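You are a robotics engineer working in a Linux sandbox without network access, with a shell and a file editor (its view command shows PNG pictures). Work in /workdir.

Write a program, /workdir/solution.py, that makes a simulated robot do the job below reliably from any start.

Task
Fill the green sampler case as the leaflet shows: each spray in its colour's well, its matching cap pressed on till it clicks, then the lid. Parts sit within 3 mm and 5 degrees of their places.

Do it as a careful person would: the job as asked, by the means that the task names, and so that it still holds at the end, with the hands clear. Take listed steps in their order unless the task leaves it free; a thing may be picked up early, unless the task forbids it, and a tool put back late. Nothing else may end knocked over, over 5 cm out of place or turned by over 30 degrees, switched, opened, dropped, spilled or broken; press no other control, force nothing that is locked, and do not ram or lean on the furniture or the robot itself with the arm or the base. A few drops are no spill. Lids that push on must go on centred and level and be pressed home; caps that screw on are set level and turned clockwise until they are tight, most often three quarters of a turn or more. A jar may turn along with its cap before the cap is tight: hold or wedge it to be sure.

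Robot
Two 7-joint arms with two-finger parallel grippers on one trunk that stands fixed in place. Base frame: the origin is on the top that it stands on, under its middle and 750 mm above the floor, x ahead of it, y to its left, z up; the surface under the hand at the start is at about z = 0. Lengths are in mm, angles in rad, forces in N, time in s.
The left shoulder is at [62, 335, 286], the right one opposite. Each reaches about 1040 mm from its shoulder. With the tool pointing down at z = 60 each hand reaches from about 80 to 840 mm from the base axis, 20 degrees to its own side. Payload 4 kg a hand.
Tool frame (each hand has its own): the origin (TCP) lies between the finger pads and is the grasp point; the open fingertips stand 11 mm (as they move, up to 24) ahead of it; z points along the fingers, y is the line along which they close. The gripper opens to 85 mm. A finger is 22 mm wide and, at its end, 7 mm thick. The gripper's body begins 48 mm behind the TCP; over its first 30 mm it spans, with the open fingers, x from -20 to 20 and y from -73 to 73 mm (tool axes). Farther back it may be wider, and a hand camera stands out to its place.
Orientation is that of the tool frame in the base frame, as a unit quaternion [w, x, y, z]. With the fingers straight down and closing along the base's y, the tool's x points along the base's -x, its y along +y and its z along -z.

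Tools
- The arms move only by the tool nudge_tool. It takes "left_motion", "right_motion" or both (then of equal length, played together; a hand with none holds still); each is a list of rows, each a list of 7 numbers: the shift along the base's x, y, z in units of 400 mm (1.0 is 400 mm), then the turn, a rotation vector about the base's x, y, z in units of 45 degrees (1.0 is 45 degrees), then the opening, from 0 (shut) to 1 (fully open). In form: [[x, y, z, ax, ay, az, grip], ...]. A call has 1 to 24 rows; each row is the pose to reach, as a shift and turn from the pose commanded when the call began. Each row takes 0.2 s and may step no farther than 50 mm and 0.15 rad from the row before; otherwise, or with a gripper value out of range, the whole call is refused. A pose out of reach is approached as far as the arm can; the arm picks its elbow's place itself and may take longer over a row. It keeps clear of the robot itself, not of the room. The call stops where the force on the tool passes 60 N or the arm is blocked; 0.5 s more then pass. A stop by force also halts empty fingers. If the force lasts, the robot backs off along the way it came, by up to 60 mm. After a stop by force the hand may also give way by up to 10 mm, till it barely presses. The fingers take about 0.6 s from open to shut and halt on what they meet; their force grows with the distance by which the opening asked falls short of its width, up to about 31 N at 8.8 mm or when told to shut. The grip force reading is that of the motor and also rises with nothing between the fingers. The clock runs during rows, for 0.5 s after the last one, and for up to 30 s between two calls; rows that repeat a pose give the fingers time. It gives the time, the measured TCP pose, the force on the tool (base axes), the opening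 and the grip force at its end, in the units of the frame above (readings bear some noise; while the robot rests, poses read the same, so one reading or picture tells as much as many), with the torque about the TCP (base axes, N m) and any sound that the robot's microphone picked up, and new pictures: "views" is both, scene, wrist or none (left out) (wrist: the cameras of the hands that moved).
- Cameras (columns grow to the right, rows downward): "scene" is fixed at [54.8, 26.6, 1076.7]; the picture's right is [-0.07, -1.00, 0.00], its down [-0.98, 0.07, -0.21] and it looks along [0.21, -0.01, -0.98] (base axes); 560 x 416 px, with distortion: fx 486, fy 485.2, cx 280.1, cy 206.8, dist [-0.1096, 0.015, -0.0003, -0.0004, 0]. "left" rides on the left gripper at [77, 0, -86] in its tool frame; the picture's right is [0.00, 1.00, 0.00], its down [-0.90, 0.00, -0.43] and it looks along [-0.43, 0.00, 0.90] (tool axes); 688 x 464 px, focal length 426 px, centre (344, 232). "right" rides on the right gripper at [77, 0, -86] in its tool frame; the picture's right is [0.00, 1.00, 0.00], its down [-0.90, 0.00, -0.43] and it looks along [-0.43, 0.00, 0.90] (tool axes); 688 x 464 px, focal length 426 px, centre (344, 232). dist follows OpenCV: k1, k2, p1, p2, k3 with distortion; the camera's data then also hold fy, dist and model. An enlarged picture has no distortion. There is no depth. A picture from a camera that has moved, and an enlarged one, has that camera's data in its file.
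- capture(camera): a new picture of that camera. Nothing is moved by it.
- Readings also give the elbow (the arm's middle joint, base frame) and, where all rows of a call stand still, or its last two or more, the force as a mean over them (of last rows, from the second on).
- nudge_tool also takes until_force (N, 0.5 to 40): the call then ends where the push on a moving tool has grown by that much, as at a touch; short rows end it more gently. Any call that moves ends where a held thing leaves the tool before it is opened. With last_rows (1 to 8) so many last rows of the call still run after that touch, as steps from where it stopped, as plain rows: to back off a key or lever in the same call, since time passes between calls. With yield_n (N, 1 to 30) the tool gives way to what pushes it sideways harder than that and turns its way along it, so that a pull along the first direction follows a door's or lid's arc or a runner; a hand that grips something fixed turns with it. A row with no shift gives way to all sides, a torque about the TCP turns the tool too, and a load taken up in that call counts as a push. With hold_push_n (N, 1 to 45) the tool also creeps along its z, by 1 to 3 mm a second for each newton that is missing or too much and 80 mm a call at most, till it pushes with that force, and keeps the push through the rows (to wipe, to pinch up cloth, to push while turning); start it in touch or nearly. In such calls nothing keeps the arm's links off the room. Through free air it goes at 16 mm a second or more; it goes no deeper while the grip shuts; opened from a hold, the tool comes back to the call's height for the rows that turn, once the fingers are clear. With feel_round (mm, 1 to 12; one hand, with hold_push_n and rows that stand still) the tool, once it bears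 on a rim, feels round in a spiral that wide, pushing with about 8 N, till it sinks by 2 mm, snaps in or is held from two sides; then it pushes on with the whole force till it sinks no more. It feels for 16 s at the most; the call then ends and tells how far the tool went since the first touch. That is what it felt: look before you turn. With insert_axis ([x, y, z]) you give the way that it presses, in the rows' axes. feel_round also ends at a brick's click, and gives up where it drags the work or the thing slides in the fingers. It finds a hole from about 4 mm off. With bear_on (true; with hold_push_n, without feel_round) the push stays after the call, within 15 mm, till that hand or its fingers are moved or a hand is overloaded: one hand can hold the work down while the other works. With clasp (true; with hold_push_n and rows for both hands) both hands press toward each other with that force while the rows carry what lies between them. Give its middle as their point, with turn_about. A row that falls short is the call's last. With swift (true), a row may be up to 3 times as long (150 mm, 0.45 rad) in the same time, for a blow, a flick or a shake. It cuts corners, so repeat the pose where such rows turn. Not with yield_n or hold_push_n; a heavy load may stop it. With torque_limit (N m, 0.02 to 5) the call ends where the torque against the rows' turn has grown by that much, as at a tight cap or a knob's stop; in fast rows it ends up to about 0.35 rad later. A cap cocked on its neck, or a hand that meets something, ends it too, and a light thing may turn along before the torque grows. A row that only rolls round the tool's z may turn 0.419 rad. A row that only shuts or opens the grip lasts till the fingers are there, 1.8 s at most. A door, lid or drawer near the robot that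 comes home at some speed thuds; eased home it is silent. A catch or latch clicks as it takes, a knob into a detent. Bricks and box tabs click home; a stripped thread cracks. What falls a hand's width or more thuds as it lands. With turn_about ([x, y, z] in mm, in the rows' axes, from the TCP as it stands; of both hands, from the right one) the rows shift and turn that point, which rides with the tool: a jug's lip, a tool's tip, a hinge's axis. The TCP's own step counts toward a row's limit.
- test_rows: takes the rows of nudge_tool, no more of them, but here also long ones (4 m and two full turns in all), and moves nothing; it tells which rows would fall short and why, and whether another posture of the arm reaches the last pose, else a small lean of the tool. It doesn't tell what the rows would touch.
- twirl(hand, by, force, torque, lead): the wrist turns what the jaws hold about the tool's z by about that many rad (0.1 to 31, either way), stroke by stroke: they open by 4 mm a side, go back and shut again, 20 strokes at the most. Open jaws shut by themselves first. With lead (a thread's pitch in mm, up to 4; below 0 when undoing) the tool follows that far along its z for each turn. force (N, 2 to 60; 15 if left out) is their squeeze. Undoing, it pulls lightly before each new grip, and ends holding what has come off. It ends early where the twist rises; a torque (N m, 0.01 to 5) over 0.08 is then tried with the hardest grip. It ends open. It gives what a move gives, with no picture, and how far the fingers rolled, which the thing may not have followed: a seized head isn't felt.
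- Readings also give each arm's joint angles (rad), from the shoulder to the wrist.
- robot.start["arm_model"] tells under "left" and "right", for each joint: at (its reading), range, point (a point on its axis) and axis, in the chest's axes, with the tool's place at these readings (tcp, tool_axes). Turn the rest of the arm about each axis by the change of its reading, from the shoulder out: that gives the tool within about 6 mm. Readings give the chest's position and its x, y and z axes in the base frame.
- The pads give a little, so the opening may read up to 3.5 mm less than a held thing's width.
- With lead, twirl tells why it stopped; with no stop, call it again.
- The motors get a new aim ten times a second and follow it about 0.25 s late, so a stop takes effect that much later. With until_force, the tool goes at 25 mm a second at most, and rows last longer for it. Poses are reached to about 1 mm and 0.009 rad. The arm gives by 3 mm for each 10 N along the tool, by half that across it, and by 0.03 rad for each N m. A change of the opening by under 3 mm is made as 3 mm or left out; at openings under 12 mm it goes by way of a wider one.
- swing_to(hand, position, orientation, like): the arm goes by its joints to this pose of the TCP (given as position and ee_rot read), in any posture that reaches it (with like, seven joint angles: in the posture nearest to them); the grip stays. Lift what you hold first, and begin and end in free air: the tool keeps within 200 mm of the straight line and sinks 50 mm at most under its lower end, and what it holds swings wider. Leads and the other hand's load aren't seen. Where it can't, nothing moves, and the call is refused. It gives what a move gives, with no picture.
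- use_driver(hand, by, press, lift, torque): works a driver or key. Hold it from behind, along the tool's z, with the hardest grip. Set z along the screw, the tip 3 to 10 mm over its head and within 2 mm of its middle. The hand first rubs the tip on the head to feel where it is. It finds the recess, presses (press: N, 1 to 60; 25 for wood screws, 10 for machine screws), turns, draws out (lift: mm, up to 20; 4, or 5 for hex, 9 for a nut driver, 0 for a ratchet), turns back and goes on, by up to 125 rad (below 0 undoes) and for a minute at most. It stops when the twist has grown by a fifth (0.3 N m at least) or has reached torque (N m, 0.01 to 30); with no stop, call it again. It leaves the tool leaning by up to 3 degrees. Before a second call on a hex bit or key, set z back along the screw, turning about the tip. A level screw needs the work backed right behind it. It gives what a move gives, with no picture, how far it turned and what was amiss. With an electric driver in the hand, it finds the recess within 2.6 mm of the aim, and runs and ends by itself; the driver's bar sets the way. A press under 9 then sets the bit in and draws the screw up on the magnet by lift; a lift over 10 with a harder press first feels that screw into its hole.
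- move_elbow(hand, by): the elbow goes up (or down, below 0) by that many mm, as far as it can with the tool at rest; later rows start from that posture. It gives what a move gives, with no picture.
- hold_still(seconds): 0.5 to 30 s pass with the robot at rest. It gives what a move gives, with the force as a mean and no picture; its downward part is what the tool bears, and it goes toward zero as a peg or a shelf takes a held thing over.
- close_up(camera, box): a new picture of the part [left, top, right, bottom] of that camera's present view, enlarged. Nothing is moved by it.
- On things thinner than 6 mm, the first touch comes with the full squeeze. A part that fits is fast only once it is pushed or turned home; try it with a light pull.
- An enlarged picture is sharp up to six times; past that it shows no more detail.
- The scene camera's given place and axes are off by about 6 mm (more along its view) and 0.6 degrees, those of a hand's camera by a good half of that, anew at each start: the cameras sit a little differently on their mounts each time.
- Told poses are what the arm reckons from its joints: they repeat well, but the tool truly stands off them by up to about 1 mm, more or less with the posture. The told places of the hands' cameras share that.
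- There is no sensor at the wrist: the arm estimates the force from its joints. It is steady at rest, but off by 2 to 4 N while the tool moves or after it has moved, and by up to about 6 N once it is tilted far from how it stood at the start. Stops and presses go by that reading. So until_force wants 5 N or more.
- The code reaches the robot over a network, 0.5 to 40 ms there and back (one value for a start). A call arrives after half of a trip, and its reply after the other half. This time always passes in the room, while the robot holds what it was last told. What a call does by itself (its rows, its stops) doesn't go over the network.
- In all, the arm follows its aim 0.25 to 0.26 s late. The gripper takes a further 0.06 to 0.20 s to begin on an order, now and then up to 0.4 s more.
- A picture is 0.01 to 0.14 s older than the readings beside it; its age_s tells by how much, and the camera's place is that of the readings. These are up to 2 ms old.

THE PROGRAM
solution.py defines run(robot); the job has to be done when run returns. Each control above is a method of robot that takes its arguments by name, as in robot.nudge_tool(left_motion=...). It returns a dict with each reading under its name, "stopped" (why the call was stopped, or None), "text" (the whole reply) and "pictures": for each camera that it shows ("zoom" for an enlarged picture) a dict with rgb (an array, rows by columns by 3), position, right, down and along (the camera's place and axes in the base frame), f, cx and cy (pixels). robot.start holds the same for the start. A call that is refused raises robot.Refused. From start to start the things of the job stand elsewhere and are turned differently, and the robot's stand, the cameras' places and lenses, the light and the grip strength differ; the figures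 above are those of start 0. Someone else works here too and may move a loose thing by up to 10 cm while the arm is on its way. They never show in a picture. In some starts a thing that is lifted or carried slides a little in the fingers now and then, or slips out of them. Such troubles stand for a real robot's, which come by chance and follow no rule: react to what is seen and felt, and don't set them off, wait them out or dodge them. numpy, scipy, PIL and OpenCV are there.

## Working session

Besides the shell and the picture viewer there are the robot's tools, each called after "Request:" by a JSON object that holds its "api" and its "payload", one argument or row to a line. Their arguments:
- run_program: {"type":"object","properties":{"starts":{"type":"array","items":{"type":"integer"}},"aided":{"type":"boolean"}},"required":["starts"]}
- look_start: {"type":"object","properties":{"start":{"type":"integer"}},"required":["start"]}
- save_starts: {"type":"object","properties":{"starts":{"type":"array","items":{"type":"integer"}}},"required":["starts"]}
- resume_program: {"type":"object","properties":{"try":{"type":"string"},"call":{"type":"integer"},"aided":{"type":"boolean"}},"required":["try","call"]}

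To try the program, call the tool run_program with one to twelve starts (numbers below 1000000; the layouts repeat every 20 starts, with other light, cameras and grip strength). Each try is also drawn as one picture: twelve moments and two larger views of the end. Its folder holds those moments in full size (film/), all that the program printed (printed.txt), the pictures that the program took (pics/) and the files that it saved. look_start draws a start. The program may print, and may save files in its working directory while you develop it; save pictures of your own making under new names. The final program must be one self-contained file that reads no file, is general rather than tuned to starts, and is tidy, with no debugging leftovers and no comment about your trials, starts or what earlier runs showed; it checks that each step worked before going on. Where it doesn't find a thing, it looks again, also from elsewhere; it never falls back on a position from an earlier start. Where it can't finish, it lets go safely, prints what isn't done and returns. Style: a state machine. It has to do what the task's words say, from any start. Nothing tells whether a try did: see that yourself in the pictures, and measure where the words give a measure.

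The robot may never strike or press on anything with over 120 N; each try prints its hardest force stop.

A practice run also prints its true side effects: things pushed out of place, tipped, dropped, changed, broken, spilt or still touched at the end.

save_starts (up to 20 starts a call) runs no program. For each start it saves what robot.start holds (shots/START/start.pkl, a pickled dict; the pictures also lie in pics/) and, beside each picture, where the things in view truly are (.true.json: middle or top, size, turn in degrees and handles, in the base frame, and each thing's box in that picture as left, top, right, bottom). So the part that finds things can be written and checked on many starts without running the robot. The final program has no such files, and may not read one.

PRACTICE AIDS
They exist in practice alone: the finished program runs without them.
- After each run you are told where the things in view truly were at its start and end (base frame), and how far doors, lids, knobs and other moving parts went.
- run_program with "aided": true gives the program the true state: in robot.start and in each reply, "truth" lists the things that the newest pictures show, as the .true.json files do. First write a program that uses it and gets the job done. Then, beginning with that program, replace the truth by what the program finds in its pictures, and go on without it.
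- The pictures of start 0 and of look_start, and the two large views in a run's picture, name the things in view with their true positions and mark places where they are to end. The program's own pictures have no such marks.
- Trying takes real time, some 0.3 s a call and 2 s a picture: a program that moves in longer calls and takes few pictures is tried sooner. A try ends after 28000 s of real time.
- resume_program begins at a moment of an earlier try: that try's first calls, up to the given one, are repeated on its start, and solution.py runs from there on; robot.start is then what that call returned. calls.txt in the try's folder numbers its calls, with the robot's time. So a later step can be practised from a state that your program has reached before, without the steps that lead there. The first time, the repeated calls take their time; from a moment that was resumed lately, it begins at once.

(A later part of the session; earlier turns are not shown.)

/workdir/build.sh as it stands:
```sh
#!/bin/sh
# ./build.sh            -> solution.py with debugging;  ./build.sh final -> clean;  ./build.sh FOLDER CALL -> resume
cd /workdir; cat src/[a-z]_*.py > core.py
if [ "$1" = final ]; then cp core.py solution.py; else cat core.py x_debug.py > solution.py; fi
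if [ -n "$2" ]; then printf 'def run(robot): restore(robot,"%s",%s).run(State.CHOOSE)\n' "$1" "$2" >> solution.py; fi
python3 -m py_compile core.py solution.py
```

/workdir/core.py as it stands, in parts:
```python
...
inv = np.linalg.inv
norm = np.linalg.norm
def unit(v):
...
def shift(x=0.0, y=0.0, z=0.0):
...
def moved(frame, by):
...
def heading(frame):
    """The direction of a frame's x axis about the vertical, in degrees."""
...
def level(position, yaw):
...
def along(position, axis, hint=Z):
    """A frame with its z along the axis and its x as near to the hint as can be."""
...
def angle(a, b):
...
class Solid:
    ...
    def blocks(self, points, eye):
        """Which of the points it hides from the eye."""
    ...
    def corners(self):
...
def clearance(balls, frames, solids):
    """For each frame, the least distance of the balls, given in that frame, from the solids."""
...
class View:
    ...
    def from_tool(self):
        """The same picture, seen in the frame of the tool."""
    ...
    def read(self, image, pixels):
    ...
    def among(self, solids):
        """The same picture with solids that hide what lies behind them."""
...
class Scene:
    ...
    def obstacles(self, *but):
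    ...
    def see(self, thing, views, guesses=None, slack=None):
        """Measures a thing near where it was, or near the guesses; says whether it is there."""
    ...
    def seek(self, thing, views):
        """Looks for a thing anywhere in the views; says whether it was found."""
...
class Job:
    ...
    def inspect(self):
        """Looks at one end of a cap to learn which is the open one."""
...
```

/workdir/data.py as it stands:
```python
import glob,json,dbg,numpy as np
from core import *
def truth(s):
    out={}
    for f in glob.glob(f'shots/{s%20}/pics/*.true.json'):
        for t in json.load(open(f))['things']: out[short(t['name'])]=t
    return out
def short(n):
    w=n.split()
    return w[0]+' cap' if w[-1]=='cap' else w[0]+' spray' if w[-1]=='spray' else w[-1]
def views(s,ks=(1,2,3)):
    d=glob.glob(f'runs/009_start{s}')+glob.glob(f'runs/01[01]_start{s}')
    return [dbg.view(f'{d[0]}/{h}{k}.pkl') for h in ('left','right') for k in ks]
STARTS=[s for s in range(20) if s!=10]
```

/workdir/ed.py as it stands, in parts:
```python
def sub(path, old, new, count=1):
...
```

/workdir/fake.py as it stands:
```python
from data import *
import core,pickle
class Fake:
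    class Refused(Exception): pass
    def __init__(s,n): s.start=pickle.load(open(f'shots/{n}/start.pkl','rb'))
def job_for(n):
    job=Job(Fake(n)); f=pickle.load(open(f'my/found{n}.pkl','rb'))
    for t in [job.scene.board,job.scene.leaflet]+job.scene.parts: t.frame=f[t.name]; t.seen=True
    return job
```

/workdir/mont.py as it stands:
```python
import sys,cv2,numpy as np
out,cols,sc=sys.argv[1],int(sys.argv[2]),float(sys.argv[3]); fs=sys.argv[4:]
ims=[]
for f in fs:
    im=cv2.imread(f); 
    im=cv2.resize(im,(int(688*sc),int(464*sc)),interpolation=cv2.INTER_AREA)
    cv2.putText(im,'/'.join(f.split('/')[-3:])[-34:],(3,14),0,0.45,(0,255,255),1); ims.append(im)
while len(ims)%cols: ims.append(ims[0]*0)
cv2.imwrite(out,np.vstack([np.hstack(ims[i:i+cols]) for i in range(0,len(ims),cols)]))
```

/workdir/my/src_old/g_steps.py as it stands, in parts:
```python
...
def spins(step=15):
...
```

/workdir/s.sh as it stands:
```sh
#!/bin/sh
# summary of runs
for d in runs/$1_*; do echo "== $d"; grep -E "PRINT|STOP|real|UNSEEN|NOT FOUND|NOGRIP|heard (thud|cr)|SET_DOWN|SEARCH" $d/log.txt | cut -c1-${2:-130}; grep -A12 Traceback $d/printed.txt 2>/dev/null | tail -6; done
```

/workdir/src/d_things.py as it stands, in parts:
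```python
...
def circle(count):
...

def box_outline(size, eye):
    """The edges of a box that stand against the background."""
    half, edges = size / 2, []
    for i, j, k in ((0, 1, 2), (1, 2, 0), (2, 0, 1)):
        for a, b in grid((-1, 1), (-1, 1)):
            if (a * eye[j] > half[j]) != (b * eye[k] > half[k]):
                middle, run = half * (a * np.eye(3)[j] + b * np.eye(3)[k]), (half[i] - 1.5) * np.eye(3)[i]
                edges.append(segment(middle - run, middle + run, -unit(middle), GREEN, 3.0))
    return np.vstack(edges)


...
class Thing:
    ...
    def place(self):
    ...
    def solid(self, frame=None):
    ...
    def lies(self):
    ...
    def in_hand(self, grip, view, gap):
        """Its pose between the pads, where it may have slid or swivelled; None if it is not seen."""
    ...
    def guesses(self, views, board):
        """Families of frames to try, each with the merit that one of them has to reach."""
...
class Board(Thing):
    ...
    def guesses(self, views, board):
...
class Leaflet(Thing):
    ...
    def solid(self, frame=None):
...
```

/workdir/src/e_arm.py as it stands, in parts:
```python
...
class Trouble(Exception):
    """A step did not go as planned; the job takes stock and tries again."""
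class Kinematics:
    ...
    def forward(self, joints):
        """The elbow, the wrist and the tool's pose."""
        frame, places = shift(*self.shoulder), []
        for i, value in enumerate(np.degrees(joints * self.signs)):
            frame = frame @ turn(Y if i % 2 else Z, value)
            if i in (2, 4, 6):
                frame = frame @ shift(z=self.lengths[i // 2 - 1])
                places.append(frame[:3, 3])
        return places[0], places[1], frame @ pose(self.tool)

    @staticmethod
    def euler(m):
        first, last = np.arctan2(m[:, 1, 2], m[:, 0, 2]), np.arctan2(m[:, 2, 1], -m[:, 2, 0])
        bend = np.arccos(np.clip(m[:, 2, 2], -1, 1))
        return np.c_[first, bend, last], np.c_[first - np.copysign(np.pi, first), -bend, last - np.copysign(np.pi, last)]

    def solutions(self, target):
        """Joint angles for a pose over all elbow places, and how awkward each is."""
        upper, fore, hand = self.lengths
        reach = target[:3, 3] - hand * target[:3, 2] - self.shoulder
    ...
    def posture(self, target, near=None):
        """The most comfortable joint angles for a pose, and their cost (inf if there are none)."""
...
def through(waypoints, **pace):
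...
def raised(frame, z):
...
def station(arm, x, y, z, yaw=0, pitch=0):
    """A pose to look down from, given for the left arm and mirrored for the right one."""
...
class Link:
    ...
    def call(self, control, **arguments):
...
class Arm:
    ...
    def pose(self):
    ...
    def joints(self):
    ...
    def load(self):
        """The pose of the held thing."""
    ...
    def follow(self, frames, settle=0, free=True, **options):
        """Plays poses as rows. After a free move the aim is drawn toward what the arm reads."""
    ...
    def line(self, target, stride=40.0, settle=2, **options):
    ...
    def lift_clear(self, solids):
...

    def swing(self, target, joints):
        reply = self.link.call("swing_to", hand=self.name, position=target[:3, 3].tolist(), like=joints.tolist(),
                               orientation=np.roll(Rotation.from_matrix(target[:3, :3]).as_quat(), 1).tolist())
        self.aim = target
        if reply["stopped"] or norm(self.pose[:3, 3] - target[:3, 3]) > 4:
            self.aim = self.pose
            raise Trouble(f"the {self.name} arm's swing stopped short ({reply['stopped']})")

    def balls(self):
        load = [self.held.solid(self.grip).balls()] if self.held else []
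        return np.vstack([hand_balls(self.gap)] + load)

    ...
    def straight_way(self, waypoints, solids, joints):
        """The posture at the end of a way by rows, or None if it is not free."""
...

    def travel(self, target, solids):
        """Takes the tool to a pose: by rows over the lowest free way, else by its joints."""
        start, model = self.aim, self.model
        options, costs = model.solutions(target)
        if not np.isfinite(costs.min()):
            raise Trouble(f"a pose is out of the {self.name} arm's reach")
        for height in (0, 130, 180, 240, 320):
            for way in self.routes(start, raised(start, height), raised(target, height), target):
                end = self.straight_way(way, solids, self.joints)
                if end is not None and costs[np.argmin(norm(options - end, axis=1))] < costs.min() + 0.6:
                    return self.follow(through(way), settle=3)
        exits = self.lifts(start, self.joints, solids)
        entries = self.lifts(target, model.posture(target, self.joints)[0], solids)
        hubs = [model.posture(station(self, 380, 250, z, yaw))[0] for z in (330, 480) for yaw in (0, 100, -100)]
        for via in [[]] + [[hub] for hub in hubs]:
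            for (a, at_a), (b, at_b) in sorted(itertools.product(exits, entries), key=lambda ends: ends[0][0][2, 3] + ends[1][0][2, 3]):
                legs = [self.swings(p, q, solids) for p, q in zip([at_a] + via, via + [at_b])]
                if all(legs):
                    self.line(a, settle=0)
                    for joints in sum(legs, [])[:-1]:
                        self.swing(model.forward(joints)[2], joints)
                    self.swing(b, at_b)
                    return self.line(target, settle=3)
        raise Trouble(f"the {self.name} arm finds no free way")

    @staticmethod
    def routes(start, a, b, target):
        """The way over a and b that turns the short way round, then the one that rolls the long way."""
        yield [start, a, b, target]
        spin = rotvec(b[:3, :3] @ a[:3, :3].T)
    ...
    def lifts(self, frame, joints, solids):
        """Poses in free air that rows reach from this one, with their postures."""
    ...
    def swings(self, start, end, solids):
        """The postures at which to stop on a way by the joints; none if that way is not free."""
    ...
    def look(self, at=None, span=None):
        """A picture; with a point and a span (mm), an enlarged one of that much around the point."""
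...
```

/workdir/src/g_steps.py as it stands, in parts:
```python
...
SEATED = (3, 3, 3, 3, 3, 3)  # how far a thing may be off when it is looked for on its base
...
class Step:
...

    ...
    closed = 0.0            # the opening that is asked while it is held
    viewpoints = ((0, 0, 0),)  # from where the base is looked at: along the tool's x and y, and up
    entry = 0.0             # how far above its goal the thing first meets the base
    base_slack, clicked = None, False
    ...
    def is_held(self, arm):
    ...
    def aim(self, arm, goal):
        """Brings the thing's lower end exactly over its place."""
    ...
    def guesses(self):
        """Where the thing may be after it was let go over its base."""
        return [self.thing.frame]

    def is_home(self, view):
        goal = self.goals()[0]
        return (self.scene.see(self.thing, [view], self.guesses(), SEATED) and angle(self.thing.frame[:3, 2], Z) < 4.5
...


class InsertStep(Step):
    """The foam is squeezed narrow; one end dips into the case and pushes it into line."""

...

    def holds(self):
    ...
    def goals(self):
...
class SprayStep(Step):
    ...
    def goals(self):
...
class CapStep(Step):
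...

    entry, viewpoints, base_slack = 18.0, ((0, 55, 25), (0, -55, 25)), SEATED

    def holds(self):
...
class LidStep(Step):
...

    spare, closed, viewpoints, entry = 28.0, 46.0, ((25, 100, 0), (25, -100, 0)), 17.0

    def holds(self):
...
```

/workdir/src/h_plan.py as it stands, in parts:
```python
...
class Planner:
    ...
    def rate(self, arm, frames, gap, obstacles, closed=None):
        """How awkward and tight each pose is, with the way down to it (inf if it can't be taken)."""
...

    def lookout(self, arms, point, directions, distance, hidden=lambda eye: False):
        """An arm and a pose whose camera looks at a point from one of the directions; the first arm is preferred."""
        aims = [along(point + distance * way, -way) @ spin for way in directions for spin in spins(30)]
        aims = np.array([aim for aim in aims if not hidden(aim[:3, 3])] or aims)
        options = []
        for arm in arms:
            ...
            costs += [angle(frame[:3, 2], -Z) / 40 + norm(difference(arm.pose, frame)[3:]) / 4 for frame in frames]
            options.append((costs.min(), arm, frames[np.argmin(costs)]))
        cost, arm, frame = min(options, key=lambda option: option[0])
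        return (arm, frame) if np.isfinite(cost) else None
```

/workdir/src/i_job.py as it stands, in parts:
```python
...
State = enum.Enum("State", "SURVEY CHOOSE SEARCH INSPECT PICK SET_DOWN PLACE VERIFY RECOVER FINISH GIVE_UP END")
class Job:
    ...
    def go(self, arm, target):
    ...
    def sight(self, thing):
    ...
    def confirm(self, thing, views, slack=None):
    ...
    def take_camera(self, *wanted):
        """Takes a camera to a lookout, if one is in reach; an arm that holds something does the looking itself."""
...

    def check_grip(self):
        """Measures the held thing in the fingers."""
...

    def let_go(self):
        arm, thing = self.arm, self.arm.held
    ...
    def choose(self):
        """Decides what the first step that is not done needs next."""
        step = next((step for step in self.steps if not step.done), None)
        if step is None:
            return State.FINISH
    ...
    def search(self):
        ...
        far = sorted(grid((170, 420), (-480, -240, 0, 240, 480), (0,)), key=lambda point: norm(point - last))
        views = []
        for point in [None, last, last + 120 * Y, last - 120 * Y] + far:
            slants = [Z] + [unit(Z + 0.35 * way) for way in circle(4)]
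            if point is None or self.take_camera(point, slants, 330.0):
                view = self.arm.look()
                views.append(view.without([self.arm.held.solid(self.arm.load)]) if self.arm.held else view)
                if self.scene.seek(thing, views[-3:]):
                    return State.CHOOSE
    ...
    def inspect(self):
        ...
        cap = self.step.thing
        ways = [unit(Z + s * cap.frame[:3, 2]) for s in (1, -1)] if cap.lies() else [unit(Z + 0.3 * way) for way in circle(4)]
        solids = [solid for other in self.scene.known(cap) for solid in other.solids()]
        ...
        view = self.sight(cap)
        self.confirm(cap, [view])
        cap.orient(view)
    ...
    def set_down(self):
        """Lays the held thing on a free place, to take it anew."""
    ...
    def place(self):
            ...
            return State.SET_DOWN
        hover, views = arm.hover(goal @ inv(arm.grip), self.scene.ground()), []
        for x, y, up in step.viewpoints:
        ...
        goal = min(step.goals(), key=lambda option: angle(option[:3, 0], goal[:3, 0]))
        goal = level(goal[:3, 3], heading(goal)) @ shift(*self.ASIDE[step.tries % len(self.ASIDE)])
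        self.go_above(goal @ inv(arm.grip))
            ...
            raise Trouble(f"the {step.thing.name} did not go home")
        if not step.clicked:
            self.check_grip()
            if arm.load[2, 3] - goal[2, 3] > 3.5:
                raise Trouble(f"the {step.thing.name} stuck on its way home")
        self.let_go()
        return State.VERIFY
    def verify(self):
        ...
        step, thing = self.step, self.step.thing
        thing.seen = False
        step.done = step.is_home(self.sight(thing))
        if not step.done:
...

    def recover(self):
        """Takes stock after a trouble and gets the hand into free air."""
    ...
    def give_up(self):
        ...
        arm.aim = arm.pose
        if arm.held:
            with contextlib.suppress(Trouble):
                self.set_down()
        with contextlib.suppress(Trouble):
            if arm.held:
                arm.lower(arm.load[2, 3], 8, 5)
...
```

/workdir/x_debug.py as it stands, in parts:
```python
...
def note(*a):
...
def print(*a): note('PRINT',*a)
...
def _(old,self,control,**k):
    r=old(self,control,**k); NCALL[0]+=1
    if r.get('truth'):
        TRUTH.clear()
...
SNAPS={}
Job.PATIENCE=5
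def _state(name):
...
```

```bash
cd /workdir && python3 - <<'E'
from ed import sub
s=open('src/e_arm.py').read()
a=s.index('    def swing(self'); b=s.index('    def balls(self')
s=s[:a]+'''    def swing(self, joints, halvings=2):
        """Goes by the joints to a posture; if that is refused, in shorter legs. Says whether it got there."""
        target = self.model.forward(joints)[2]
        try:
            reply = self.link.call("swing_to", hand=self.name, position=target[:3, 3].tolist(), like=joints.tolist(),
                                   orientation=np.roll(Rotation.from_matrix(target[:3, :3]).as_quat(), 1).tolist())
        except Trouble:
            return halvings > 0 and all(self.swing(end, halvings - 1) for end in ((self.joints + joints) / 2, joints))
        self.aim = target
        if reply["stopped"] or norm(self.pose[:3, 3] - target[:3, 3]) > 4:
            self.aim = self.pose
            raise Trouble(f"the {self.name} arm's swing stopped short ({reply['stopped']})")
        return True

'''+s[b:]
a=s.index('    def travel(self'); b=s.index('    @staticmethod\n    def routes')
s=s[:a]+'''    def travel(self, target, solids):
        """Takes the tool to a pose: by rows over the lowest free way, else by its joints."""
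        options, costs = self.model.solutions(target)
        if not np.isfinite(costs.min()):
            raise Trouble(f"a pose is out of the {self.name} arm's reach")
        for refusals in range(4):
            for height in (0, 130, 180, 240, 320):
                for way in self.routes(self.aim, raised(self.aim, height), raised(target, height), target):
                    end = self.straight_way(way, solids, self.joints)
                    if end is not None and costs[np.argmin(norm(options - end, axis=1))] < costs.min() + 0.6 + refusals:
                        return self.follow(through(way), settle=3)
            for a, postures, b in itertools.islice(self.detours(target, solids), 3 * refusals, 3 * refusals + 1):
                self.line(a, settle=0)
                if all(self.swing(joints) for joints in postures):
                    return self.follow(through([self.aim, b, target]), settle=3)
        raise Trouble(f"the {self.name} arm finds no free way")

    def detours(self, target, solids):
        """Ways by the joints: a pose in free air to begin at, the postures to pass, and one to end at."""
        exits = self.lifts(self.aim, self.joints, solids)
        entries = self.lifts(target, self.model.posture(target, self.joints)[0], solids)
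        hubs = [self.model.posture(station(self, 380, 250, z, yaw))[0] for z in (330, 480) for yaw in (0, 100, -100)]
        for via in [[]] + [[hub] for hub in hubs]:
            for (a, at_a), (b, at_b) in sorted(itertools.product(exits, entries), key=lambda ends: ends[0][0][2, 3] + ends[1][0][2, 3]):
                legs = [self.swings(p, q, solids) for p, q in zip([at_a] + via, via + [at_b])]
                if all(legs):
                    yield a, sum(legs, []), b

'''+s[b:]
open('src/e_arm.py','w').write(s)

sub('g_steps.py','''    viewpoints = ((0, 0, 0),)  # from where the base is looked at: along the tool's x and y, and up
''','''    viewpoints = ((0, 0, 0), (0, 0, 30))  # from where the base can be looked at: along the tool's x and y, and up
    looks = 1               # how many of them are used
''')
sub('g_steps.py','''    spare, closed, viewpoints, entry = 28.0, 24.0, ((30, 85, 35),), 29.0
''','''    spare, closed, entry = 28.0, 24.0, 29.0
    viewpoints = ((30, 85, 35), (30, -85, 35), (30, 65, 70), (30, -65, 70))
''')
sub('g_steps.py','''    entry, viewpoints, base_slack = 18.0, ((0, 55, 25), (0, -55, 25)), SEATED
''','''    entry, looks, base_slack = 18.0, 2, SEATED
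    viewpoints = ((0, 55, 25), (0, -55, 25), (0, 25, 45), (0, -25, 45), (0, 0, 10), (0, 0, 60))
''')
sub('g_steps.py','''    spare, closed, viewpoints, entry = 28.0, 46.0, ((25, 100, 0), (25, -100, 0)), 17.0
''','''    spare, closed, entry, looks = 28.0, 46.0, 17.0, 2
    viewpoints = ((25, 100, 0), (25, -100, 0), (25, 80, 40), (25, -80, 40))
''')
sub('g_steps.py','''        """Where the thing may be after it was let go over its base."""
        return [self.thing.frame]

    def is_home(self, view):
        goal = self.goals()[0]
        return (self.scene.see(self.thing, [view], self.guesses(), SEATED) and angle(self.thing.frame[:3, 2], Z) < 4.5
                and abs(self.thing.place[2] - goal[2, 3]) < 2.2 and norm((self.thing.place - goal[:3, 3])[:2]) < 12)
''','''        """Where the thing may be after it was let go over its base."""
        return [self.thing.frame, self.goal_like(self.thing.frame)]

    def goal_like(self, frame):
        return min(self.goals(), key=lambda goal: angle(goal[:3, 0], frame[:3, 0]))

    def is_home(self):
        off = self.thing.place - self.goals()[0][:3, 3]
        return self.thing.seen and angle(self.thing.frame[:3, 2], Z) < 4.5 and abs(off[2]) < 2.2 and norm(off[:2]) < 12

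    def conclude(self):
        self.done = True
        self.scene.packed.append(self.thing)
''')
sub('g_steps.py','''    def is_home(self, view):
        """From now on the case is found by the insert, which hides it."""
        home = super().is_home(view)
        if home:
            self.base.frame = level(self.thing.place - 10 * Z, heading(self.thing.frame))
        return home
''','''    def conclude(self):
        """From now on the case is found by the insert, which hides it."""
        super().conclude()
        self.base.frame = level(self.thing.place - 10 * Z, heading(self.thing.frame))
''')
sub('g_steps.py','''    def is_home(self, view):
        return super().is_home(view) and self.clicked
''','''    def is_home(self):
        return super().is_home() and self.clicked
''')
sub('h_plan.py','''    def lookout(self, arms, point, directions, distance, hidden=lambda eye: False):
        """An arm and a pose whose camera looks at a point from one of the directions; the first arm is preferred."""
        aims = [along(point + distance * way, -way) @ spin for way in directions for spin in spins(30)]
        aims = np.array([aim for aim in aims if not hidden(aim[:3, 3])] or aims)
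''','''    def viewpoints(self, step, arm, goal):
        """Poses from which the arm that holds a step's thing can look at the base."""
        ground = self.scene.ground()
        hover = arm.hover(goal @ inv(arm.grip), ground)
        frames = np.array([arm.hover(moved(hover @ shift(x, y), up * Z), ground) for x, y, up in step.viewpoints])
        free = np.isfinite(self.rate(arm, frames, arm.gap, self.scene.obstacles()))
        free &= clearance(arm.balls(), frames, self.scene.obstacles()) > 10
        return list(frames[free][:step.looks]) or [hover]

    def lookout(self, arms, point, offsets):
        """An arm and a pose whose camera looks at a point from one of the offsets; the first arm is preferred."""
        aims = np.reshape([along(point + offset, -offset) @ spin for offset in offsets for spin in spins(30)], (-1, 4, 4))
''')
sub('h_plan.py','''            options.append((costs.min(), arm, frames[np.argmin(costs)]))
        cost, arm, frame = min(options, key=lambda option: option[0])
        return (arm, frame) if np.isfinite(cost) else None''','''            options += [(cost, arm, frame) for cost, frame in zip(costs, frames) if np.isfinite(cost)]
        return min(options, key=lambda option: option[0])[1:] if options else None''')
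s=open('src/i_job.py').read()
a=s.index('    def check_grip('); b=s.index('    def let_go(')
s=s[:a]+'''    def look_at(self, thing, *choices):
        """An enlarged picture of a thing from one of the offsets, of the first choice that has a free one in reach."""
        solids = [solid for solid in self.scene.obstacles(thing) if solid.distance(thing.place) > 0]
        top = thing.solid().corners()
        top = top[top[:, 2] >= thing.place[2]]
        for offsets in choices:
            if self.take_camera(thing.place, [offset for offset in offsets
                                              if not any(solid.blocks(top, thing.place + offset).any() for solid in solids)]):
                return self.sight(thing)
        return None

    def measure_grip(self):
        """Measures the held thing in the fingers; says whether it was seen there."""
        arm, thing = self.arm, self.arm.held
        if not self.step.is_held(arm):
            raise Trouble(f"the {thing.name} is not in the fingers")
        view = arm.look(arm.load[:3, 3], thing.size.max() + 20).among(self.scene.obstacles())
        grip = thing.in_hand(arm.grip, view.from_tool(), arm.gap)
        arm.grip = arm.grip if grip is None else grip
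        return grip is not None

    def check_grip(self):
        if not self.measure_grip():
            self.misses += 2
            raise Trouble(f"the {self.arm.held.name} sits badly in the fingers")

'''+s[b:]
s=s.replace('''        step = next((step for step in self.steps if not step.done), None)
''','''        if not self.step.done and self.step.base.seen and self.step.is_home():
            self.step.conclude()
        step = next((step for step in self.steps if not step.done), None)
''')
s=s.replace('''            slants = [Z] + [unit(Z + 0.35 * way) for way in circle(4)]
            if point is None or self.take_camera(point, slants, 330.0):''','''            if point is None or self.take_camera(point, [330 * Z] + cone(330, 20)):''')
s=s.replace('''                if self.scene.seek(thing, views[-3:]):''','''                if self.scene.seek(thing, views[-3:]):''')
a=s.index('        ways = [unit(Z + s * cap'); b=s.index('        self.confirm(cap, [view])')
s=s[:a]+'''        choices = [cone(distance, slant, 12) for distance, slant in ((210, 17), (300, 30))]
        if cap.lies():
            choices = [[offset for offset in cone(distance, slant, 36) if abs(unit(offset * (1, 1, 0)) @ cap.frame[:3, 2]) > least]
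                       for distance, slant, least in ((210, 45, 0.99), (210, 35, 0.8), (300, 40, 0.6), (400, 30, 0.6))]
        view = self.look_at(cap, *choices)
        if view is None:
            raise Trouble(f"the {cap.name} can't be looked at")
'''+s[b:]
a=s.index('        hover, views = '); b=s.index("        goal = level(goal[:3, 3]")
s=s[:a]+'''        views = []
        for viewpoint in self.planner.viewpoints(step, arm, goal):
            self.go(arm, viewpoint)
            views.append(self.sight(step.base))
        self.confirm(step.base, views, step.base_slack)
        goal = step.goal_like(goal)
'''+s[b:]
s=s.replace('''        if not step.clicked:
            self.check_grip()
            if arm.load[2, 3] - goal[2, 3] > 3.5:
                raise Trouble(f"the {step.thing.name} stuck on its way home")
''','''        if not step.clicked:
            self.measure_grip()
            if arm.load[2, 3] - goal[2, 3] > 3.5:
                raise Trouble(f"the {step.thing.name} stuck on its way home")
''')
a=s.index('        thing.seen = False\n        step.done'); b=s.index('    def recover(')
s=s[:a]+'''        thing.seen, view = False, self.sight(thing)
        for slant in (25, 45, None):
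            if view and self.scene.see(thing, [view], step.guesses(), SEATED) and step.is_home():
                return State.CHOOSE
            view = slant and self.look_at(thing, cone(150 + thing.size.max(), slant, 12))
        raise Trouble(f"the {thing.name} is not in its place")

'''+s[b:]
s=s.replace('''        if arm.held:
            with contextlib.suppress(Trouble):
                self.set_down()
''','''        if arm.held:
            with contextlib.suppress(Trouble):
                arm.lift_clear(self.scene.ground())
                self.set_down()
''')
open('src/i_job.py','w').write(s)
sub('d_things.py','''def box_outline(''','''def cone(distance, slant, count=4):
    """Offsets of one length all round the vertical, at a slant from it."""
    return list(distance * (np.cos(np.radians(slant)) * Z + np.sin(np.radians(slant)) * circle(count)))


def box_outline(''')
sub('/workdir/x_debug.py','''    r=old(self,control,**k); NCALL[0]+=1
''','''    try: r=old(self,control,**k)
    except Trouble as e: note('REFUSED',str(e)[:70],np.round(self.readings[k.get('hand','left')+'_joint angles'],2).tolist(),np.round(k.get('like',0),2).tolist()); raise
    NCALL[0]+=1
''')
E
sed -i 's/PRINT|STOP/PRINT|REFUSED|STOP/' s.sh; ./build.sh; sed -n '/def verify/,/def recover/p' src/i_job.py
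```

```text
    def verify(self):
        """Looks whether the thing that was let go over its base is home."""
        step, thing = self.step, self.step.thing
        thing.seen, view = False, self.sight(thing)
        for slant in (25, 45, None):
            if view and self.scene.see(thing, [view], step.guesses(), SEATED) and step.is_home():
                return State.CHOOSE
            view = slant and self.look_at(thing, cone(150 + thing.size.max(), slant, 12))
        raise Trouble(f"the {thing.name} is not in its place")

    def recover(self):
```

```bash
cd /workdir && cat > t_insp.py <<'E'
from fake import *
import sys,time
for n in [int(a) for a in sys.argv[1:]] or STARTS:
    job=job_for(n); sc=job.scene; out=[]; t0=time.time()
    for s in job.steps[:6]: s.thing.frame=s.goals()[0]
    for a in job.arms: job.link.readings[a.name+'_position']=a.parking[:3,3]
    for step in job.steps[6:11]:
        job.step=step; c=[0]
        def take(*w):
            c[0]+=1; r=job.planner.lookout(job.arms,*w)
            if r: out.append(f'{r[0].name[0]}{c[0]}'); raise StopIteration
        job.take_camera=take
        try: job.inspect()
        except StopIteration: pass
        except Trouble: out.append('--')
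        step.thing.frame=step.goals()[0]
    print(n,*out,round(time.time()-t0),end=' | ',flush=True)
E
python3 t_insp.py
```

```text
0 r1 l1 l1 r1 l1 0 | 1 r1 r1 l1 r1 l1 0 | 2 r1 l1 r1 r1 r1 0 | 3 l2 r1 l1 l1 l1 1 | 4 r1 l1 l1 l1 r1 0 | 5 r1 l1 r3 l1 l1 1 | 6 l1 r1 r1 l1 r1 0 | 7 r1 l1 r1 r1 l1 1 | 8 l1 r1 l1 l1 r1 0 | 9 r1 r1 l1 l1 r1 0 | 11 l2 l2 r1 r1 l1 1 | 12 l1 r1 l1 r1 l1 0 | 13 l1 r1 l1 l1 r1 0 | 14 l1 r1 l1 l1 l1 1 | 15 r1 l2 l1 r1 l1 1 | 16 l1 l1 r1 l1 r1 0 | 17 l1 r1 l1 r1 r1 0 | 18 r1 r1 r1 l1 l1 0 | 19 l1 l2 l1 r1 r1 1 | 
```

```bash
cd /workdir && sed -i 's/^Job.PATIENCE=5/Job.PATIENCE=8/' x_debug.py && ./build.sh
```

```text
(no output)
```

Request:
{"api": "run_program", "payload": {
  "starts": [0,1,3,4,5,8],
  "aided": true
}}

```text
start 0: the program ran to its end; ended at 718 s after 402 calls; force stops 0; side effects: none; picture: runs/036_start0/film.png
truly, at the start (base frame, mm): sampler case middle [284.0, 73.0, 25.0], turned -162.0 degrees; foam insert middle [469.0, 359.0, 32.0], turned -129.0 degrees; sampler lid middle [417.0, -188.0, 44.0], turned -90.0 degrees; yellow sample spray middle [275.0, 202.0, 44.0], turned -90.0 degrees; pink sample spray middle [274.0, 346.0, 44.0], turned -90.0 degrees; purple sample spray middle [275.0, 154.0, 44.0], turned -90.0 degrees; blue sample spray middle [274.0, 298.0, 44.0], turned -90.0 degrees; orange sample spray middle [275.0, 250.0, 44.0], turned -90.0 degrees; yellow spray cap middle [361.0, -80.0, 18.0], turned -169.0 degrees; pink spray cap middle [226.0, -283.0, 18.0], turned 167.0 degrees; purple spray cap middle [175.0, -137.0, 8.0], turned -166.0 degrees; blue spray cap middle [364.0, -289.0, 18.0], turned -174.0 degrees; orange spray cap middle [177.0, -55.0,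 9.0], turned 172.0 degrees; sampler leaflet middle [622.0, 0.0, 133.0], turned -87.0 degrees; sampler kit board middle [333.0, 46.0, 11.0], turned -90.0 degrees
truly, at the end (base frame, mm): sampler case middle [278.0, 68.0, 25.0], turned -162.0 degrees; foam insert middle [278.0, 68.0, 35.0], turned -162.0 degrees; sampler lid middle [278.0, 67.0, 76.0], turned -162.0 degrees; yellow sample spray middle [338.0, 87.0, 67.0], turned 132.0 degrees; pink sample spray middle [308.0, 77.0, 67.0], turned 109.0 degrees; purple sample spray middle [277.0, 68.0, 67.0], turned -147.0 degrees; blue sample spray middle [247.0, 58.0, 67.0], turned 118.0 degrees; orange sample spray middle [217.0, 47.0, 67.0], turned 159.0 degrees; yellow spray cap middle [338.0, 87.0, 95.0], turned -17.0 degrees; pink spray cap middle [308.0, 77.0, 95.0], turned -147.0 degrees; purple spray cap middle [277.0, 68.0, 95.0], turned 63.0 degrees; blue spray cap middle [247.0, 58.0, 95.0], turned -58.0 degrees; orange spray cap middle [217.0, 47.0, 95.0], turned -120.0 degrees

start 1: the program ran to its end; ended at 784 s after 421 calls; force stops 0; side effects: none; picture: runs/036_start1/film.png
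truly, at the start (base frame, mm): sampler case middle [327.0, 53.0, 25.0], turned 136.0 degrees; foam insert middle [323.0, 314.0, 32.0], turned -112.0 degrees; sampler lid middle [362.0, -226.0, 44.0], turned -90.0 degrees; yellow sample spray middle [222.0, 165.0, 44.0], turned -90.0 degrees; pink sample spray middle [223.0, 309.0, 44.0], turned -90.0 degrees; purple sample spray middle [222.0, 117.0, 44.0], turned -90.0 degrees; blue sample spray middle [223.0, 261.0, 44.0], turned -90.0 degrees; orange sample spray middle [222.0, 213.0, 44.0], turned -90.0 degrees; yellow spray cap middle [259.0, -172.0, 18.0], turned -153.0 degrees; pink spray cap middle [215.0, -320.0, 18.0], turned -19.0 degrees; purple spray cap middle [117.0, -125.0, 8.0], turned -145.0 degrees; blue spray cap middle [284.0, -344.0, 8.0], turned -93.0 degrees; orange spray cap middle [166.0, -224.0, 18.0], turned -152.0 degrees; sampler leaflet middle [561.0, 56.0, 133.0], turned -86.0 degrees; sampler kit board middle [280.0, 9.0, 11.0], turned -90.0 degrees
truly, at the end (base frame, mm): sampler case middle [320.0, 58.0, 25.0], turned 136.0 degrees; foam insert middle [319.0, 58.0, 35.0], turned 136.0 degrees; sampler lid middle [318.0, 58.0, 76.0], turned 136.0 degrees; yellow sample spray middle [365.0, 13.0, 67.0], turned 102.0 degrees; pink sample spray middle [342.0, 36.0, 67.0], turned 95.0 degrees; purple sample spray middle [318.0, 57.0, 67.0], turned 79.0 degrees; blue sample spray middle [295.0, 80.0, 67.0], turned -57.0 degrees; orange sample spray middle [273.0, 103.0, 67.0], turned -128.0 degrees; yellow spray cap middle [365.0, 13.0, 95.0], turned -59.0 degrees; pink spray cap middle [342.0, 36.0, 95.0], turned 149.0 degrees; purple spray cap middle [318.0, 57.0, 95.0],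 turned 2.0 degrees; blue spray cap middle [295.0, 80.0, 95.0], turned -159.0 degrees; orange spray cap middle [273.0, 103.0, 95.0], turned 141.0 degrees

start 3: the program ran to its end; ended at 594 s after 322 calls; force stops 0; side effects: none; picture: runs/036_start3/film.png
truly, at the start (base frame, mm): sampler case middle [298.0, -45.0, 25.0], turned -134.0 degrees; foam insert middle [398.0, 310.0, 32.0], turned -67.0 degrees; sampler lid middle [364.0, -235.0, 44.0], turned -90.0 degrees; yellow sample spray middle [223.0, 156.0, 44.0], turned -90.0 degrees; pink sample spray middle [223.0, 300.0, 44.0], turned -90.0 degrees; purple sample spray middle [223.0, 108.0, 44.0], turned -90.0 degrees; blue sample spray middle [223.0, 252.0, 44.0], turned -90.0 degrees; orange sample spray middle [223.0, 204.0, 44.0], turned -90.0 degrees; pink spray cap middle [428.0, -292.0, 9.0], turned -79.0 degrees; orange spray cap middle [283.0, -212.0, 18.0], turned -60.0 degrees; sampler leaflet middle [572.0, -37.0, 133.0], turned -94.0 degrees; sampler kit board middle [281.0, 0.0, 11.0], turned -90.0 degrees
truly, at the end (base frame, mm): sampler case middle [296.0, -47.0, 25.0], turned -135.0 degrees; foam insert middle [296.0, -47.0, 35.0], turned -135.0 degrees; sampler lid middle [364.0, -235.0, 44.0], turned -90.0 degrees; yellow sample spray middle [341.0, -2.0, 67.0], turned 103.0 degrees; pink sample spray middle [317.0, -24.0, 67.0], turned -159.0 degrees; purple sample spray middle [295.0, -47.0, 67.0], turned 118.0 degrees; blue sample spray middle [273.0, -70.0, 67.0], turned 21.0 degrees; orange sample spray middle [250.0, -93.0, 67.0], turned -41.0 degrees; yellow spray cap middle [341.0, -2.0, 95.0], turned 60.0 degrees; pink spray cap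 middle [317.0, -24.0, 95.0], turned 131.0 degrees; purple spray cap middle [295.0, -47.0, 95.0], turned 154.0 degrees; blue spray cap middle [148.0, -364.0, 9.0], turned 62.0 degrees; orange spray cap middle [281.0, -213.0, 18.0], turned -151.0 degrees

start 4: the program ran to its end; ended at 908 s after 474 calls; force stops 0; side effects: none; picture: runs/036_start4/film.png
truly, at the start (base frame, mm): sampler case middle [280.0, 39.0, 25.0], turned -44.0 degrees; foam insert middle [388.0, 359.0, 32.0], turned -102.0 degrees; sampler lid middle [388.0, -180.0, 44.0], turned -91.0 degrees; yellow sample spray middle [258.0, 214.0, 44.0], turned -91.0 degrees; pink sample spray middle [262.0, 358.0, 44.0], turned -91.0 degrees; purple sample spray middle [257.0, 166.0, 44.0], turned -91.0 degrees; blue sample spray middle [260.0, 310.0, 44.0], turned -91.0 degrees; orange sample spray middle [259.0, 262.0, 44.0], turned -91.0 degrees; yellow spray cap middle [196.0, -208.0, 18.0], turned 175.0 degrees; pink spray cap middle [185.0, -264.0, 18.0], turned -62.0 degrees; purple spray cap middle [303.0, -75.0, 18.0], turned -6.0 degrees; blue spray cap middle [292.0, -269.0, 18.0], turned -25.0 degrees; orange spray cap middle [243.0, -309.0, 9.0], turned -8.0 degrees; sampler leaflet middle [608.0, 41.0, 133.0], turned -95.0 degrees; sampler kit board middle [311.0, 57.0, 11.0], turned -91.0 degrees
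truly, at the end (base frame, mm): sampler case middle [278.0, 44.0, 25.0], turned -44.0 degrees; foam insert middle [279.0, 44.0, 35.0], turned 136.0 degrees; sampler lid middle [280.0, 44.0, 76.0], turned -44.0 degrees; yellow sample spray middle [325.0, -1.0, 67.0], turned 115.0 degrees; pink sample spray middle [302.0, 21.0, 67.0], turned 46.0 degrees; purple sample spray middle [279.0, 44.0, 67.0], turned 94.0 degrees; blue sample spray middle [256.0, 66.0, 67.0], turned 98.0 degrees; orange sample spray middle [233.0, 89.0, 67.0], turned 57.0 degrees; yellow spray cap middle [325.0, -1.0, 95.0], turned -29.0 degrees; pink spray cap middle [302.0, 21.0, 95.0], turned -139.0 degrees; purple spray cap middle [279.0, 44.0, 95.0], turned 121.0 degrees; blue spray cap middle [256.0, 66.0, 95.0], turned 120.0 degrees; orange spray cap middle [233.0, 89.0, 95.0], turned -89.0 degrees

start 5: the program ran to its end; ended at 590 s after 331 calls; force stops 0; side effects: none; picture: runs/036_start5/film.png
truly, at the start (base frame, mm): sampler case middle [212.0, 40.0, 25.0], turned 170.0 degrees; foam insert middle [320.0, 254.0, 32.0], turned -89.0 degrees; sampler lid middle [418.0, -268.0, 44.0], turned 2.0 degrees; yellow sample spray middle [223.0, 156.0, 44.0], turned -90.0 degrees; pink sample spray middle [223.0, 300.0, 44.0], turned -90.0 degrees; purple sample spray middle [223.0, 108.0, 44.0], turned -90.0 degrees; blue sample spray middle [223.0, 252.0, 44.0], turned -90.0 degrees; orange sample spray middle [223.0, 204.0, 44.0], turned -90.0 degrees; yellow spray cap middle [256.0, -291.0, 17.0], turned 87.0 degrees; pink spray cap middle [133.0, -193.0, 9.0], turned -137.0 degrees; purple spray cap middle [132.0, -354.0, 8.0], turned -125.0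 degrees; blue spray cap middle [311.0, -184.0, 17.0], turned 79.0 degrees; orange spray cap middle [273.0, -221.0, 17.0], turned 45.0 degrees; sampler leaflet middle [555.0, 58.0, 133.0], turned -86.0 degrees; sampler kit board middle [281.0, 0.0, 11.0], turned -90.0 degrees
truly, at the end (base frame, mm): sampler case middle [210.0, 41.0, 25.0], turned 170.0 degrees; foam insert middle [209.0, 41.0, 35.0], turned 169.0 degrees; sampler lid middle [418.0, -268.0, 44.0], turned 2.0 degrees; purple sample spray middle [209.0, 41.0, 67.0], turned -145.0 degrees; blue sample spray middle [178.0, 48.0, 67.0], turned -170.0 degrees; orange sample spray middle [146.0, 53.0, 67.0], turned -145.0 degrees; yellow spray cap middle [273.0, 30.0, 95.0], turned -15.0 degrees; pink spray cap middle [241.0, 35.0, 95.0], turned -86.0 degrees; purple spray cap middle [132.0, -354.0, 8.0], turned -125.0 degrees; blue spray cap middle [311.0, -184.0, 18.0], turned 79.0 degrees; orange spray cap middle [273.0, -221.0, 18.0], turned 45.0 degrees

start 8: the program ran to its end; ended at 575 s after 300 calls; force stops 0; side effects: none; picture: runs/036_start8/film.png
truly, at the start (base frame, mm): sampler case middle [318.0, -37.0, 25.0], turned 77.0 degrees; foam insert middle [322.0, 292.0, 32.0], turned 142.0 degrees; sampler lid middle [361.0, -236.0, 44.0], turned -90.0 degrees; yellow sample spray middle [220.0, 155.0, 44.0], turned -90.0 degrees; pink sample spray middle [219.0, 299.0, 44.0], turned -90.0 degrees; purple sample spray middle [220.0, 107.0, 44.0], turned -90.0 degrees; blue sample spray middle [219.0, 251.0, 44.0], turned -90.0 degrees; orange sample spray middle [220.0, 203.0, 44.0], turned -90.0 degrees; yellow spray cap middle [300.0, 136.0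, 18.0], turned -162.0 degrees; pink spray cap middle [273.0, -279.0, 18.0], turned -12.0 degrees; purple spray cap middle [125.0, -289.0, 11.0], turned -156.0 degrees; blue spray cap middle [182.0, -270.0, 18.0], turned 58.0 degrees; orange spray cap middle [198.0, -149.0, 18.0], turned 165.0 degrees; sampler leaflet middle [559.0, -61.0, 133.0], turned -84.0 degrees; sampler kit board middle [278.0, -1.0, 11.0], turned -90.0 degrees
truly, at the end (base frame, mm): sampler case middle [319.0, -34.0, 25.0], turned 77.0 degrees; foam insert middle [319.0, -33.0, 35.0], turned 77.0 degrees; sampler lid middle [361.0, -236.0, 44.0], turned -90.0 degrees; yellow sample spray middle [305.0, -95.0, 67.0], turned 89.0 degrees; pink sample spray middle [312.0, -64.0, 67.0], turned 51.0 degrees; purple sample spray middle [319.0, -33.0, 67.0], turned 167.0 degrees; blue sample spray middle [326.0, -2.0, 67.0], turned -83.0 degrees; orange sample spray middle [334.0, 28.0, 67.0], turned 145.0 degrees; yellow spray cap middle [305.0, -95.0, 95.0], turned -28.0 degrees; pink spray cap middle [308.0, -77.0, 108.0], turned 98.0 degrees; purple spray cap middle [125.0, -289.0, 11.0], turned -156.0 degrees; blue spray cap middle [184.0, -272.0, 17.0], turned -32.0 degrees; orange spray cap middle [198.0, -151.0, 17.0], turned -104.0 degrees
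```

```bash
cd /workdir; ./s.sh 036 170
```

```text
== runs/036_start0
368 SET_DOWN pink cap #216
469 SET_DOWN purple cap #267
516 REFUSED swing_to was refused: it found no way there; nothing moved [0.96, 0.38, -0.31, 2.35, -1.61, -0.89, 0.58] [0.56, 0.29, -0.29, 2.35, -1.39, -0.08, -0.15]
519 REFUSED swing_to was refused: it found no way there; nothing moved [0.51, 0.29, -0.33, 2.35, -1.38, -0.09, -0.15] [0.12, 0.2, -0.3, 2.36, -1.15, 0.73, -0.89]
710 real time 1148.21
718 PRINT The sampler case is filled and closed.
== runs/036_start1
316 SET_DOWN yellow cap #184
410 SET_DOWN pink cap #233
586 SET_DOWN blue cap #320
778 real time 1308.26
784 PRINT The sampler case is filled and closed.
== runs/036_start3
312 SET_DOWN yellow cap #177
404   UNSEEN pink cap -0.00 [0. 0. 0. 0. 0. 0.]  k057
408 SET_DOWN pink cap #227
570 PRINT Trouble: the right arm finds no free way.
572 PRINT Trouble: the right arm finds no free way.
575 PRINT Trouble: the right arm finds no free way.
578 PRINT Trouble: the right arm finds no free way.
580 PRINT Trouble: the right arm finds no free way.
583 PRINT Trouble: the right arm finds no free way.
586 PRINT Trouble: the right arm finds no free way.
589 PRINT Trouble: the right arm finds no free way.
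592 PRINT Trouble: the right arm finds no free way.
592 real time 949.33
594 PRINT Not in place: blue cap, orange cap, lid.
== runs/036_start4
164   UNSEEN pink spray 0.59 [-1.4  0.1 -0.3 -0.3 -0.3 -0. ] err [-1.8 -0.7 -0.3] k014
164 PRINT Trouble: the pink spray is not where it was.
166 SEARCH pink spray #80
174   UNSEEN pink spray 0.63 [-0.2 -0.1 -0.2 -0.1 -0.  -0. ] err [-1.8 -0.6 -0.8] k017
174 PRINT Trouble: the pink spray is not where it was.
176 SEARCH pink spray #87
460 REFUSED swing_to was refused: it found no way there; nothing moved [0.99, 0.21, -0.23, 2.32, 1.87, 0.13, -1.95] [1.17, 0.47, -0.25, 1.96, 1.25, 0.92, -0.83]
533 SET_DOWN purple cap #283
647 SET_DOWN blue cap #341
758 SET_DOWN orange cap #395
761 heard thud
761 STOP stopped in row 9 (right hand): the held thing left the tool; the commanded pose is now the measured one
761 PRINT Trouble: the right arm stopped short (stopped in row 9 (right hand): the held thing left the tool; the commanded pose is now the measured one).
763 SEARCH orange cap #398
788 SET_DOWN orange cap #413
903 real time 1523.64
908 PRINT The sampler case is filled and closed.
== runs/036_start5
318   UNSEEN yellow cap -0.02 [0. 0. 0. 0. 0. 0.] err [ 14.  -49.8   0.4] k044
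323 PRINT Trouble: the yellow cap is not in the fingers.
325 SEARCH yellow cap #183
360 SET_DOWN yellow cap #201
407 PRINT Trouble: the yellow cap did not go home.
459 PRINT Trouble: the hand met something on its way to the pink cap.
462 SEARCH pink cap #260
498 SET_DOWN pink cap #277
567 PRINT Trouble: no hand can take the purple cap.
569 PRINT Trouble: no hand can take the purple cap.
572 PRINT Trouble: no hand can take the purple cap.
574 PRINT Trouble: no hand can take the purple cap.
576 PRINT Trouble: no hand can take the purple cap.
579 PRINT Trouble: no hand can take the purple cap.
581 PRINT Trouble: no hand can take the purple cap.
584 PRINT Trouble: no hand can take the purple cap.
586 PRINT Trouble: no hand can take the purple cap.
586 real time 886.57
590 PRINT Not in place: purple cap, blue cap, orange cap, lid.
== runs/036_start8
378 SET_DOWN pink cap #213
436 REFUSED swing_to was refused: it found no way there; nothing moved [0.81, 0.55, -0.46, 1.8, -1.66, -0.84, 0.34] [0.71, 0.55, -0.45, 1.71, -0.98, -0.03, 0.34]
466 PRINT Trouble: the pink cap did not go home.
497 PRINT Trouble: the pink cap did not go home.
528 PRINT Trouble: the pink cap did not go home.
559 PRINT Trouble: the pink cap did not go home.
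560 SET_DOWN pink cap #290
560 PRINT Trouble: there is no place to set the pink cap down.
562 SET_DOWN pink cap #291
562 PRINT Trouble: there is no place to set the pink cap down.
563 SET_DOWN pink cap #292
563 PRINT Trouble: there is no place to set the pink cap down.
564 SET_DOWN pink cap #293
564 PRINT Trouble: there is no place to set the pink cap down.
564 real time 1016.96
565 SET_DOWN pink cap #294
575 PRINT Not in place: pink cap, purple cap, blue cap, orange cap, lid.
```

```bash
cd /workdir && L(){ awk -v a=$2 -v b=$3 '$1>=a && $1<=b' runs/$1/log.txt | cut -c1-125; echo; }; L 036_start3 385 408; L 036_start5 300 323; L 036_start5 385 462; L 036_start8 395 530; python3 mont.py my/m.png 3 0.7 runs/036_start3/k05[67]*.jpg runs/036_start4/k014*.jpg runs/036_start4/k017*.jpg runs/036_start5/k04[34]*.jpg
```

```text
398   see pink cap 1.57 [-0.8  0.7 -0.   0.1  0.  -0.1] err [-0.6  0.3 -0.7] k056
404   UNSEEN pink cap -0.00 [0. 0. 0. 0. 0. 0.]  k057
408   grip 0.98 55 [-1.3  0.   1.4  0.2 -0.1 -0.4] 22.00 err [ 0.9  0.6 -2. ] k058
408 SET_DOWN pink cap #227

313   see yellow cap 1.49 [-2.1  1.2  0.8  0.   0.1  0.2] err [-1.   1.2  0.4] k043
318   UNSEEN yellow cap -0.02 [0. 0. 0. 0. 0. 0.] err [ 14.  -49.8   0.4] k044
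323 PRINT Trouble: the yellow cap is not in the fingers.
323 RECOVER yellow cap #181

388   grip 1.00 63 [ 0.4  0.   0.5 -0.1 -0.   0.2] 16.30 err [0.3 0.3 0.6] k054
388 PLACE yellow cap #219
396   see yellow spray 1.62 [-0.9  0.4  0.6  0.4  0.7 -0. ] err [-0.1  0.7 -1. ] k055 k056
400   grip 0.98 63 [-0.1  0.   0.1 -0.   0.1  0. ] 16.30 err [ 0.2 -0.4 -1. ] k057
407   seat False [ 0.3  0.5  6.7  0.3 -0.1  0. ] [-0.8 -0.7  0.8]
407 PRINT Trouble: the yellow cap did not go home.
407 RECOVER yellow cap #230
408   grip 1.00 63 [ 0.  -0.  -0.   0.   0.1 -0. ] 16.30 err [-0.1  0.3 -0.2] k058
408 PLACE yellow cap #232
413   see yellow spray 1.63 [ 0.5  0.2  0.3  0.3  0.1 -0. ] err [-0.6 -0.2 -0.8] k059 k060
416   grip 1.00 63 [-0.   0.   0.   0.  -0.1 -0. ] 16.30 err [ 0.4 -0.3 -0.5] k061
428 heard snap
428   felt 20 h -0.72
428   seat True [ 0.1  1.  -0.4  0.3  0.6  0.3] [-3.4 -0.3  7.4]
431 VERIFY yellow cap #247
431   see yellow cap 1.36 [ -0.    0.3   0.7   0.3  -0.8 154.7] err [ 0.3 -0.3 -0.5] k062
431 INSPECT pink cap #248
436   see pink cap 1.27 [-0.3  1.7 -0.   0.1 -0.1  0.2] err [ 0.3  0.5 -0.6] k063
436   bore 0.00 [0.7 0.7 0. ]
436 PICK pink cap #250
436   plan left lean 90 2.07 rest [320.  120.   17.5] [0.5 0.9 0. ] cpu 2
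454   see pink cap 1.57 [-0.5 -0.8  0.8  0.1 -0.2 -0.1] err [-0.1 -0.2  0.3] k064
459 PRINT Trouble: the hand met something on its way to the pink cap.
459 RECOVER pink cap #258
462 SEARCH pink cap #260
462   seek pink cap True 1.57 [ 132.8 -193.4    8.7] err [-0.2 -0.4 -0.3] k065
462 INSPECT pink cap #261

412   see pink cap 1.57 [-0.8  2.2  0.  -0.2 -0.1  0.3] err [-0.   1.5  0.5] k056
417   see pink cap 1.46 [-0.1 -0.2 -0.  -0.2 -0.1 -0.1] err [-0.1  1.4  0.5] k057
422   grip 0.71 59 [ 3.  -0.1 -5.2 -0.1 -4.5  0.2] 16.40 err [-1.2  3.7  5.3] k058
422 PLACE pink cap #233
436 REFUSED swing_to was refused: it found no way there; nothing moved [0.81, 0.55, -0.46, 1.8, -1.66, -0.84, 0.34] [0.71, 0.
450   see pink spray 1.54 [ 1.4 -0.2 -1.  -0.4  0.1  0. ] err [-0.3 -0.5  0.4] k059 k060
453   grip 0.69 59 [-0.3 -0.  -1.3  0.  -0.8 -0. ] 16.40 err [1.  4.8 2.9] k061
466   seat False [ -0.5  -0.3  18.3   0.1 -10.   -0. ] [ 2.9 -0.4  4.2]
466 PRINT Trouble: the pink cap did not go home.
466 RECOVER pink cap #250
468   grip 0.71 58 [ 0.7 -0.  -1.1  0.1 -1.5 -0.1] 16.40 err [1.1 5.  5.3] k062
468 PLACE pink cap #252
480   see pink spray 1.50 [-0.1  0.2  0.1  0.1  0.  -0. ] err [-0.5 -0.3  0.5] k063 k064
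483   grip 0.66 61 [-3.7  0.1  5.7  0.   3.9 -0. ] 16.40 err [-0.4  0.4  1.1] k065
497   seat False [ -1.8  -0.2  16.6  -0.2 -10.   -0. ] [2.5 0.8 1.9]
497 PRINT Trouble: the pink cap did not go home.
497 RECOVER pink cap #263
498   grip 0.68 62 [-0.1  0.   0.1 -0.   0.3  0. ] 16.40 err [-0.  -0.3  1.2] k066
498 PLACE pink cap #265
512   see pink spray 1.58 [ 0.1 -0.4 -0.5 -0.3  0.   0. ] err [-0.4 -0.7  0.1] k067 k068
515   grip 0.69 59 [ 2.7 -0.1 -4.2 -0.1 -2.   0.1] 16.40 err [1.2 4.  3.2] k069
528   seat False [-1.  -0.4 18.3 -0.2 -9.4 -0. ] [ 1.3 -0.9  4.7]
528 PRINT Trouble: the pink cap did not go home.
528 RECOVER pink cap #276
529   grip 0.67 61 [-2.7  0.1  4.1  0.1  1.8 -0.1] 16.40 err [-0.3  0.5  0.7] k070
529 PLACE pink cap #278
```

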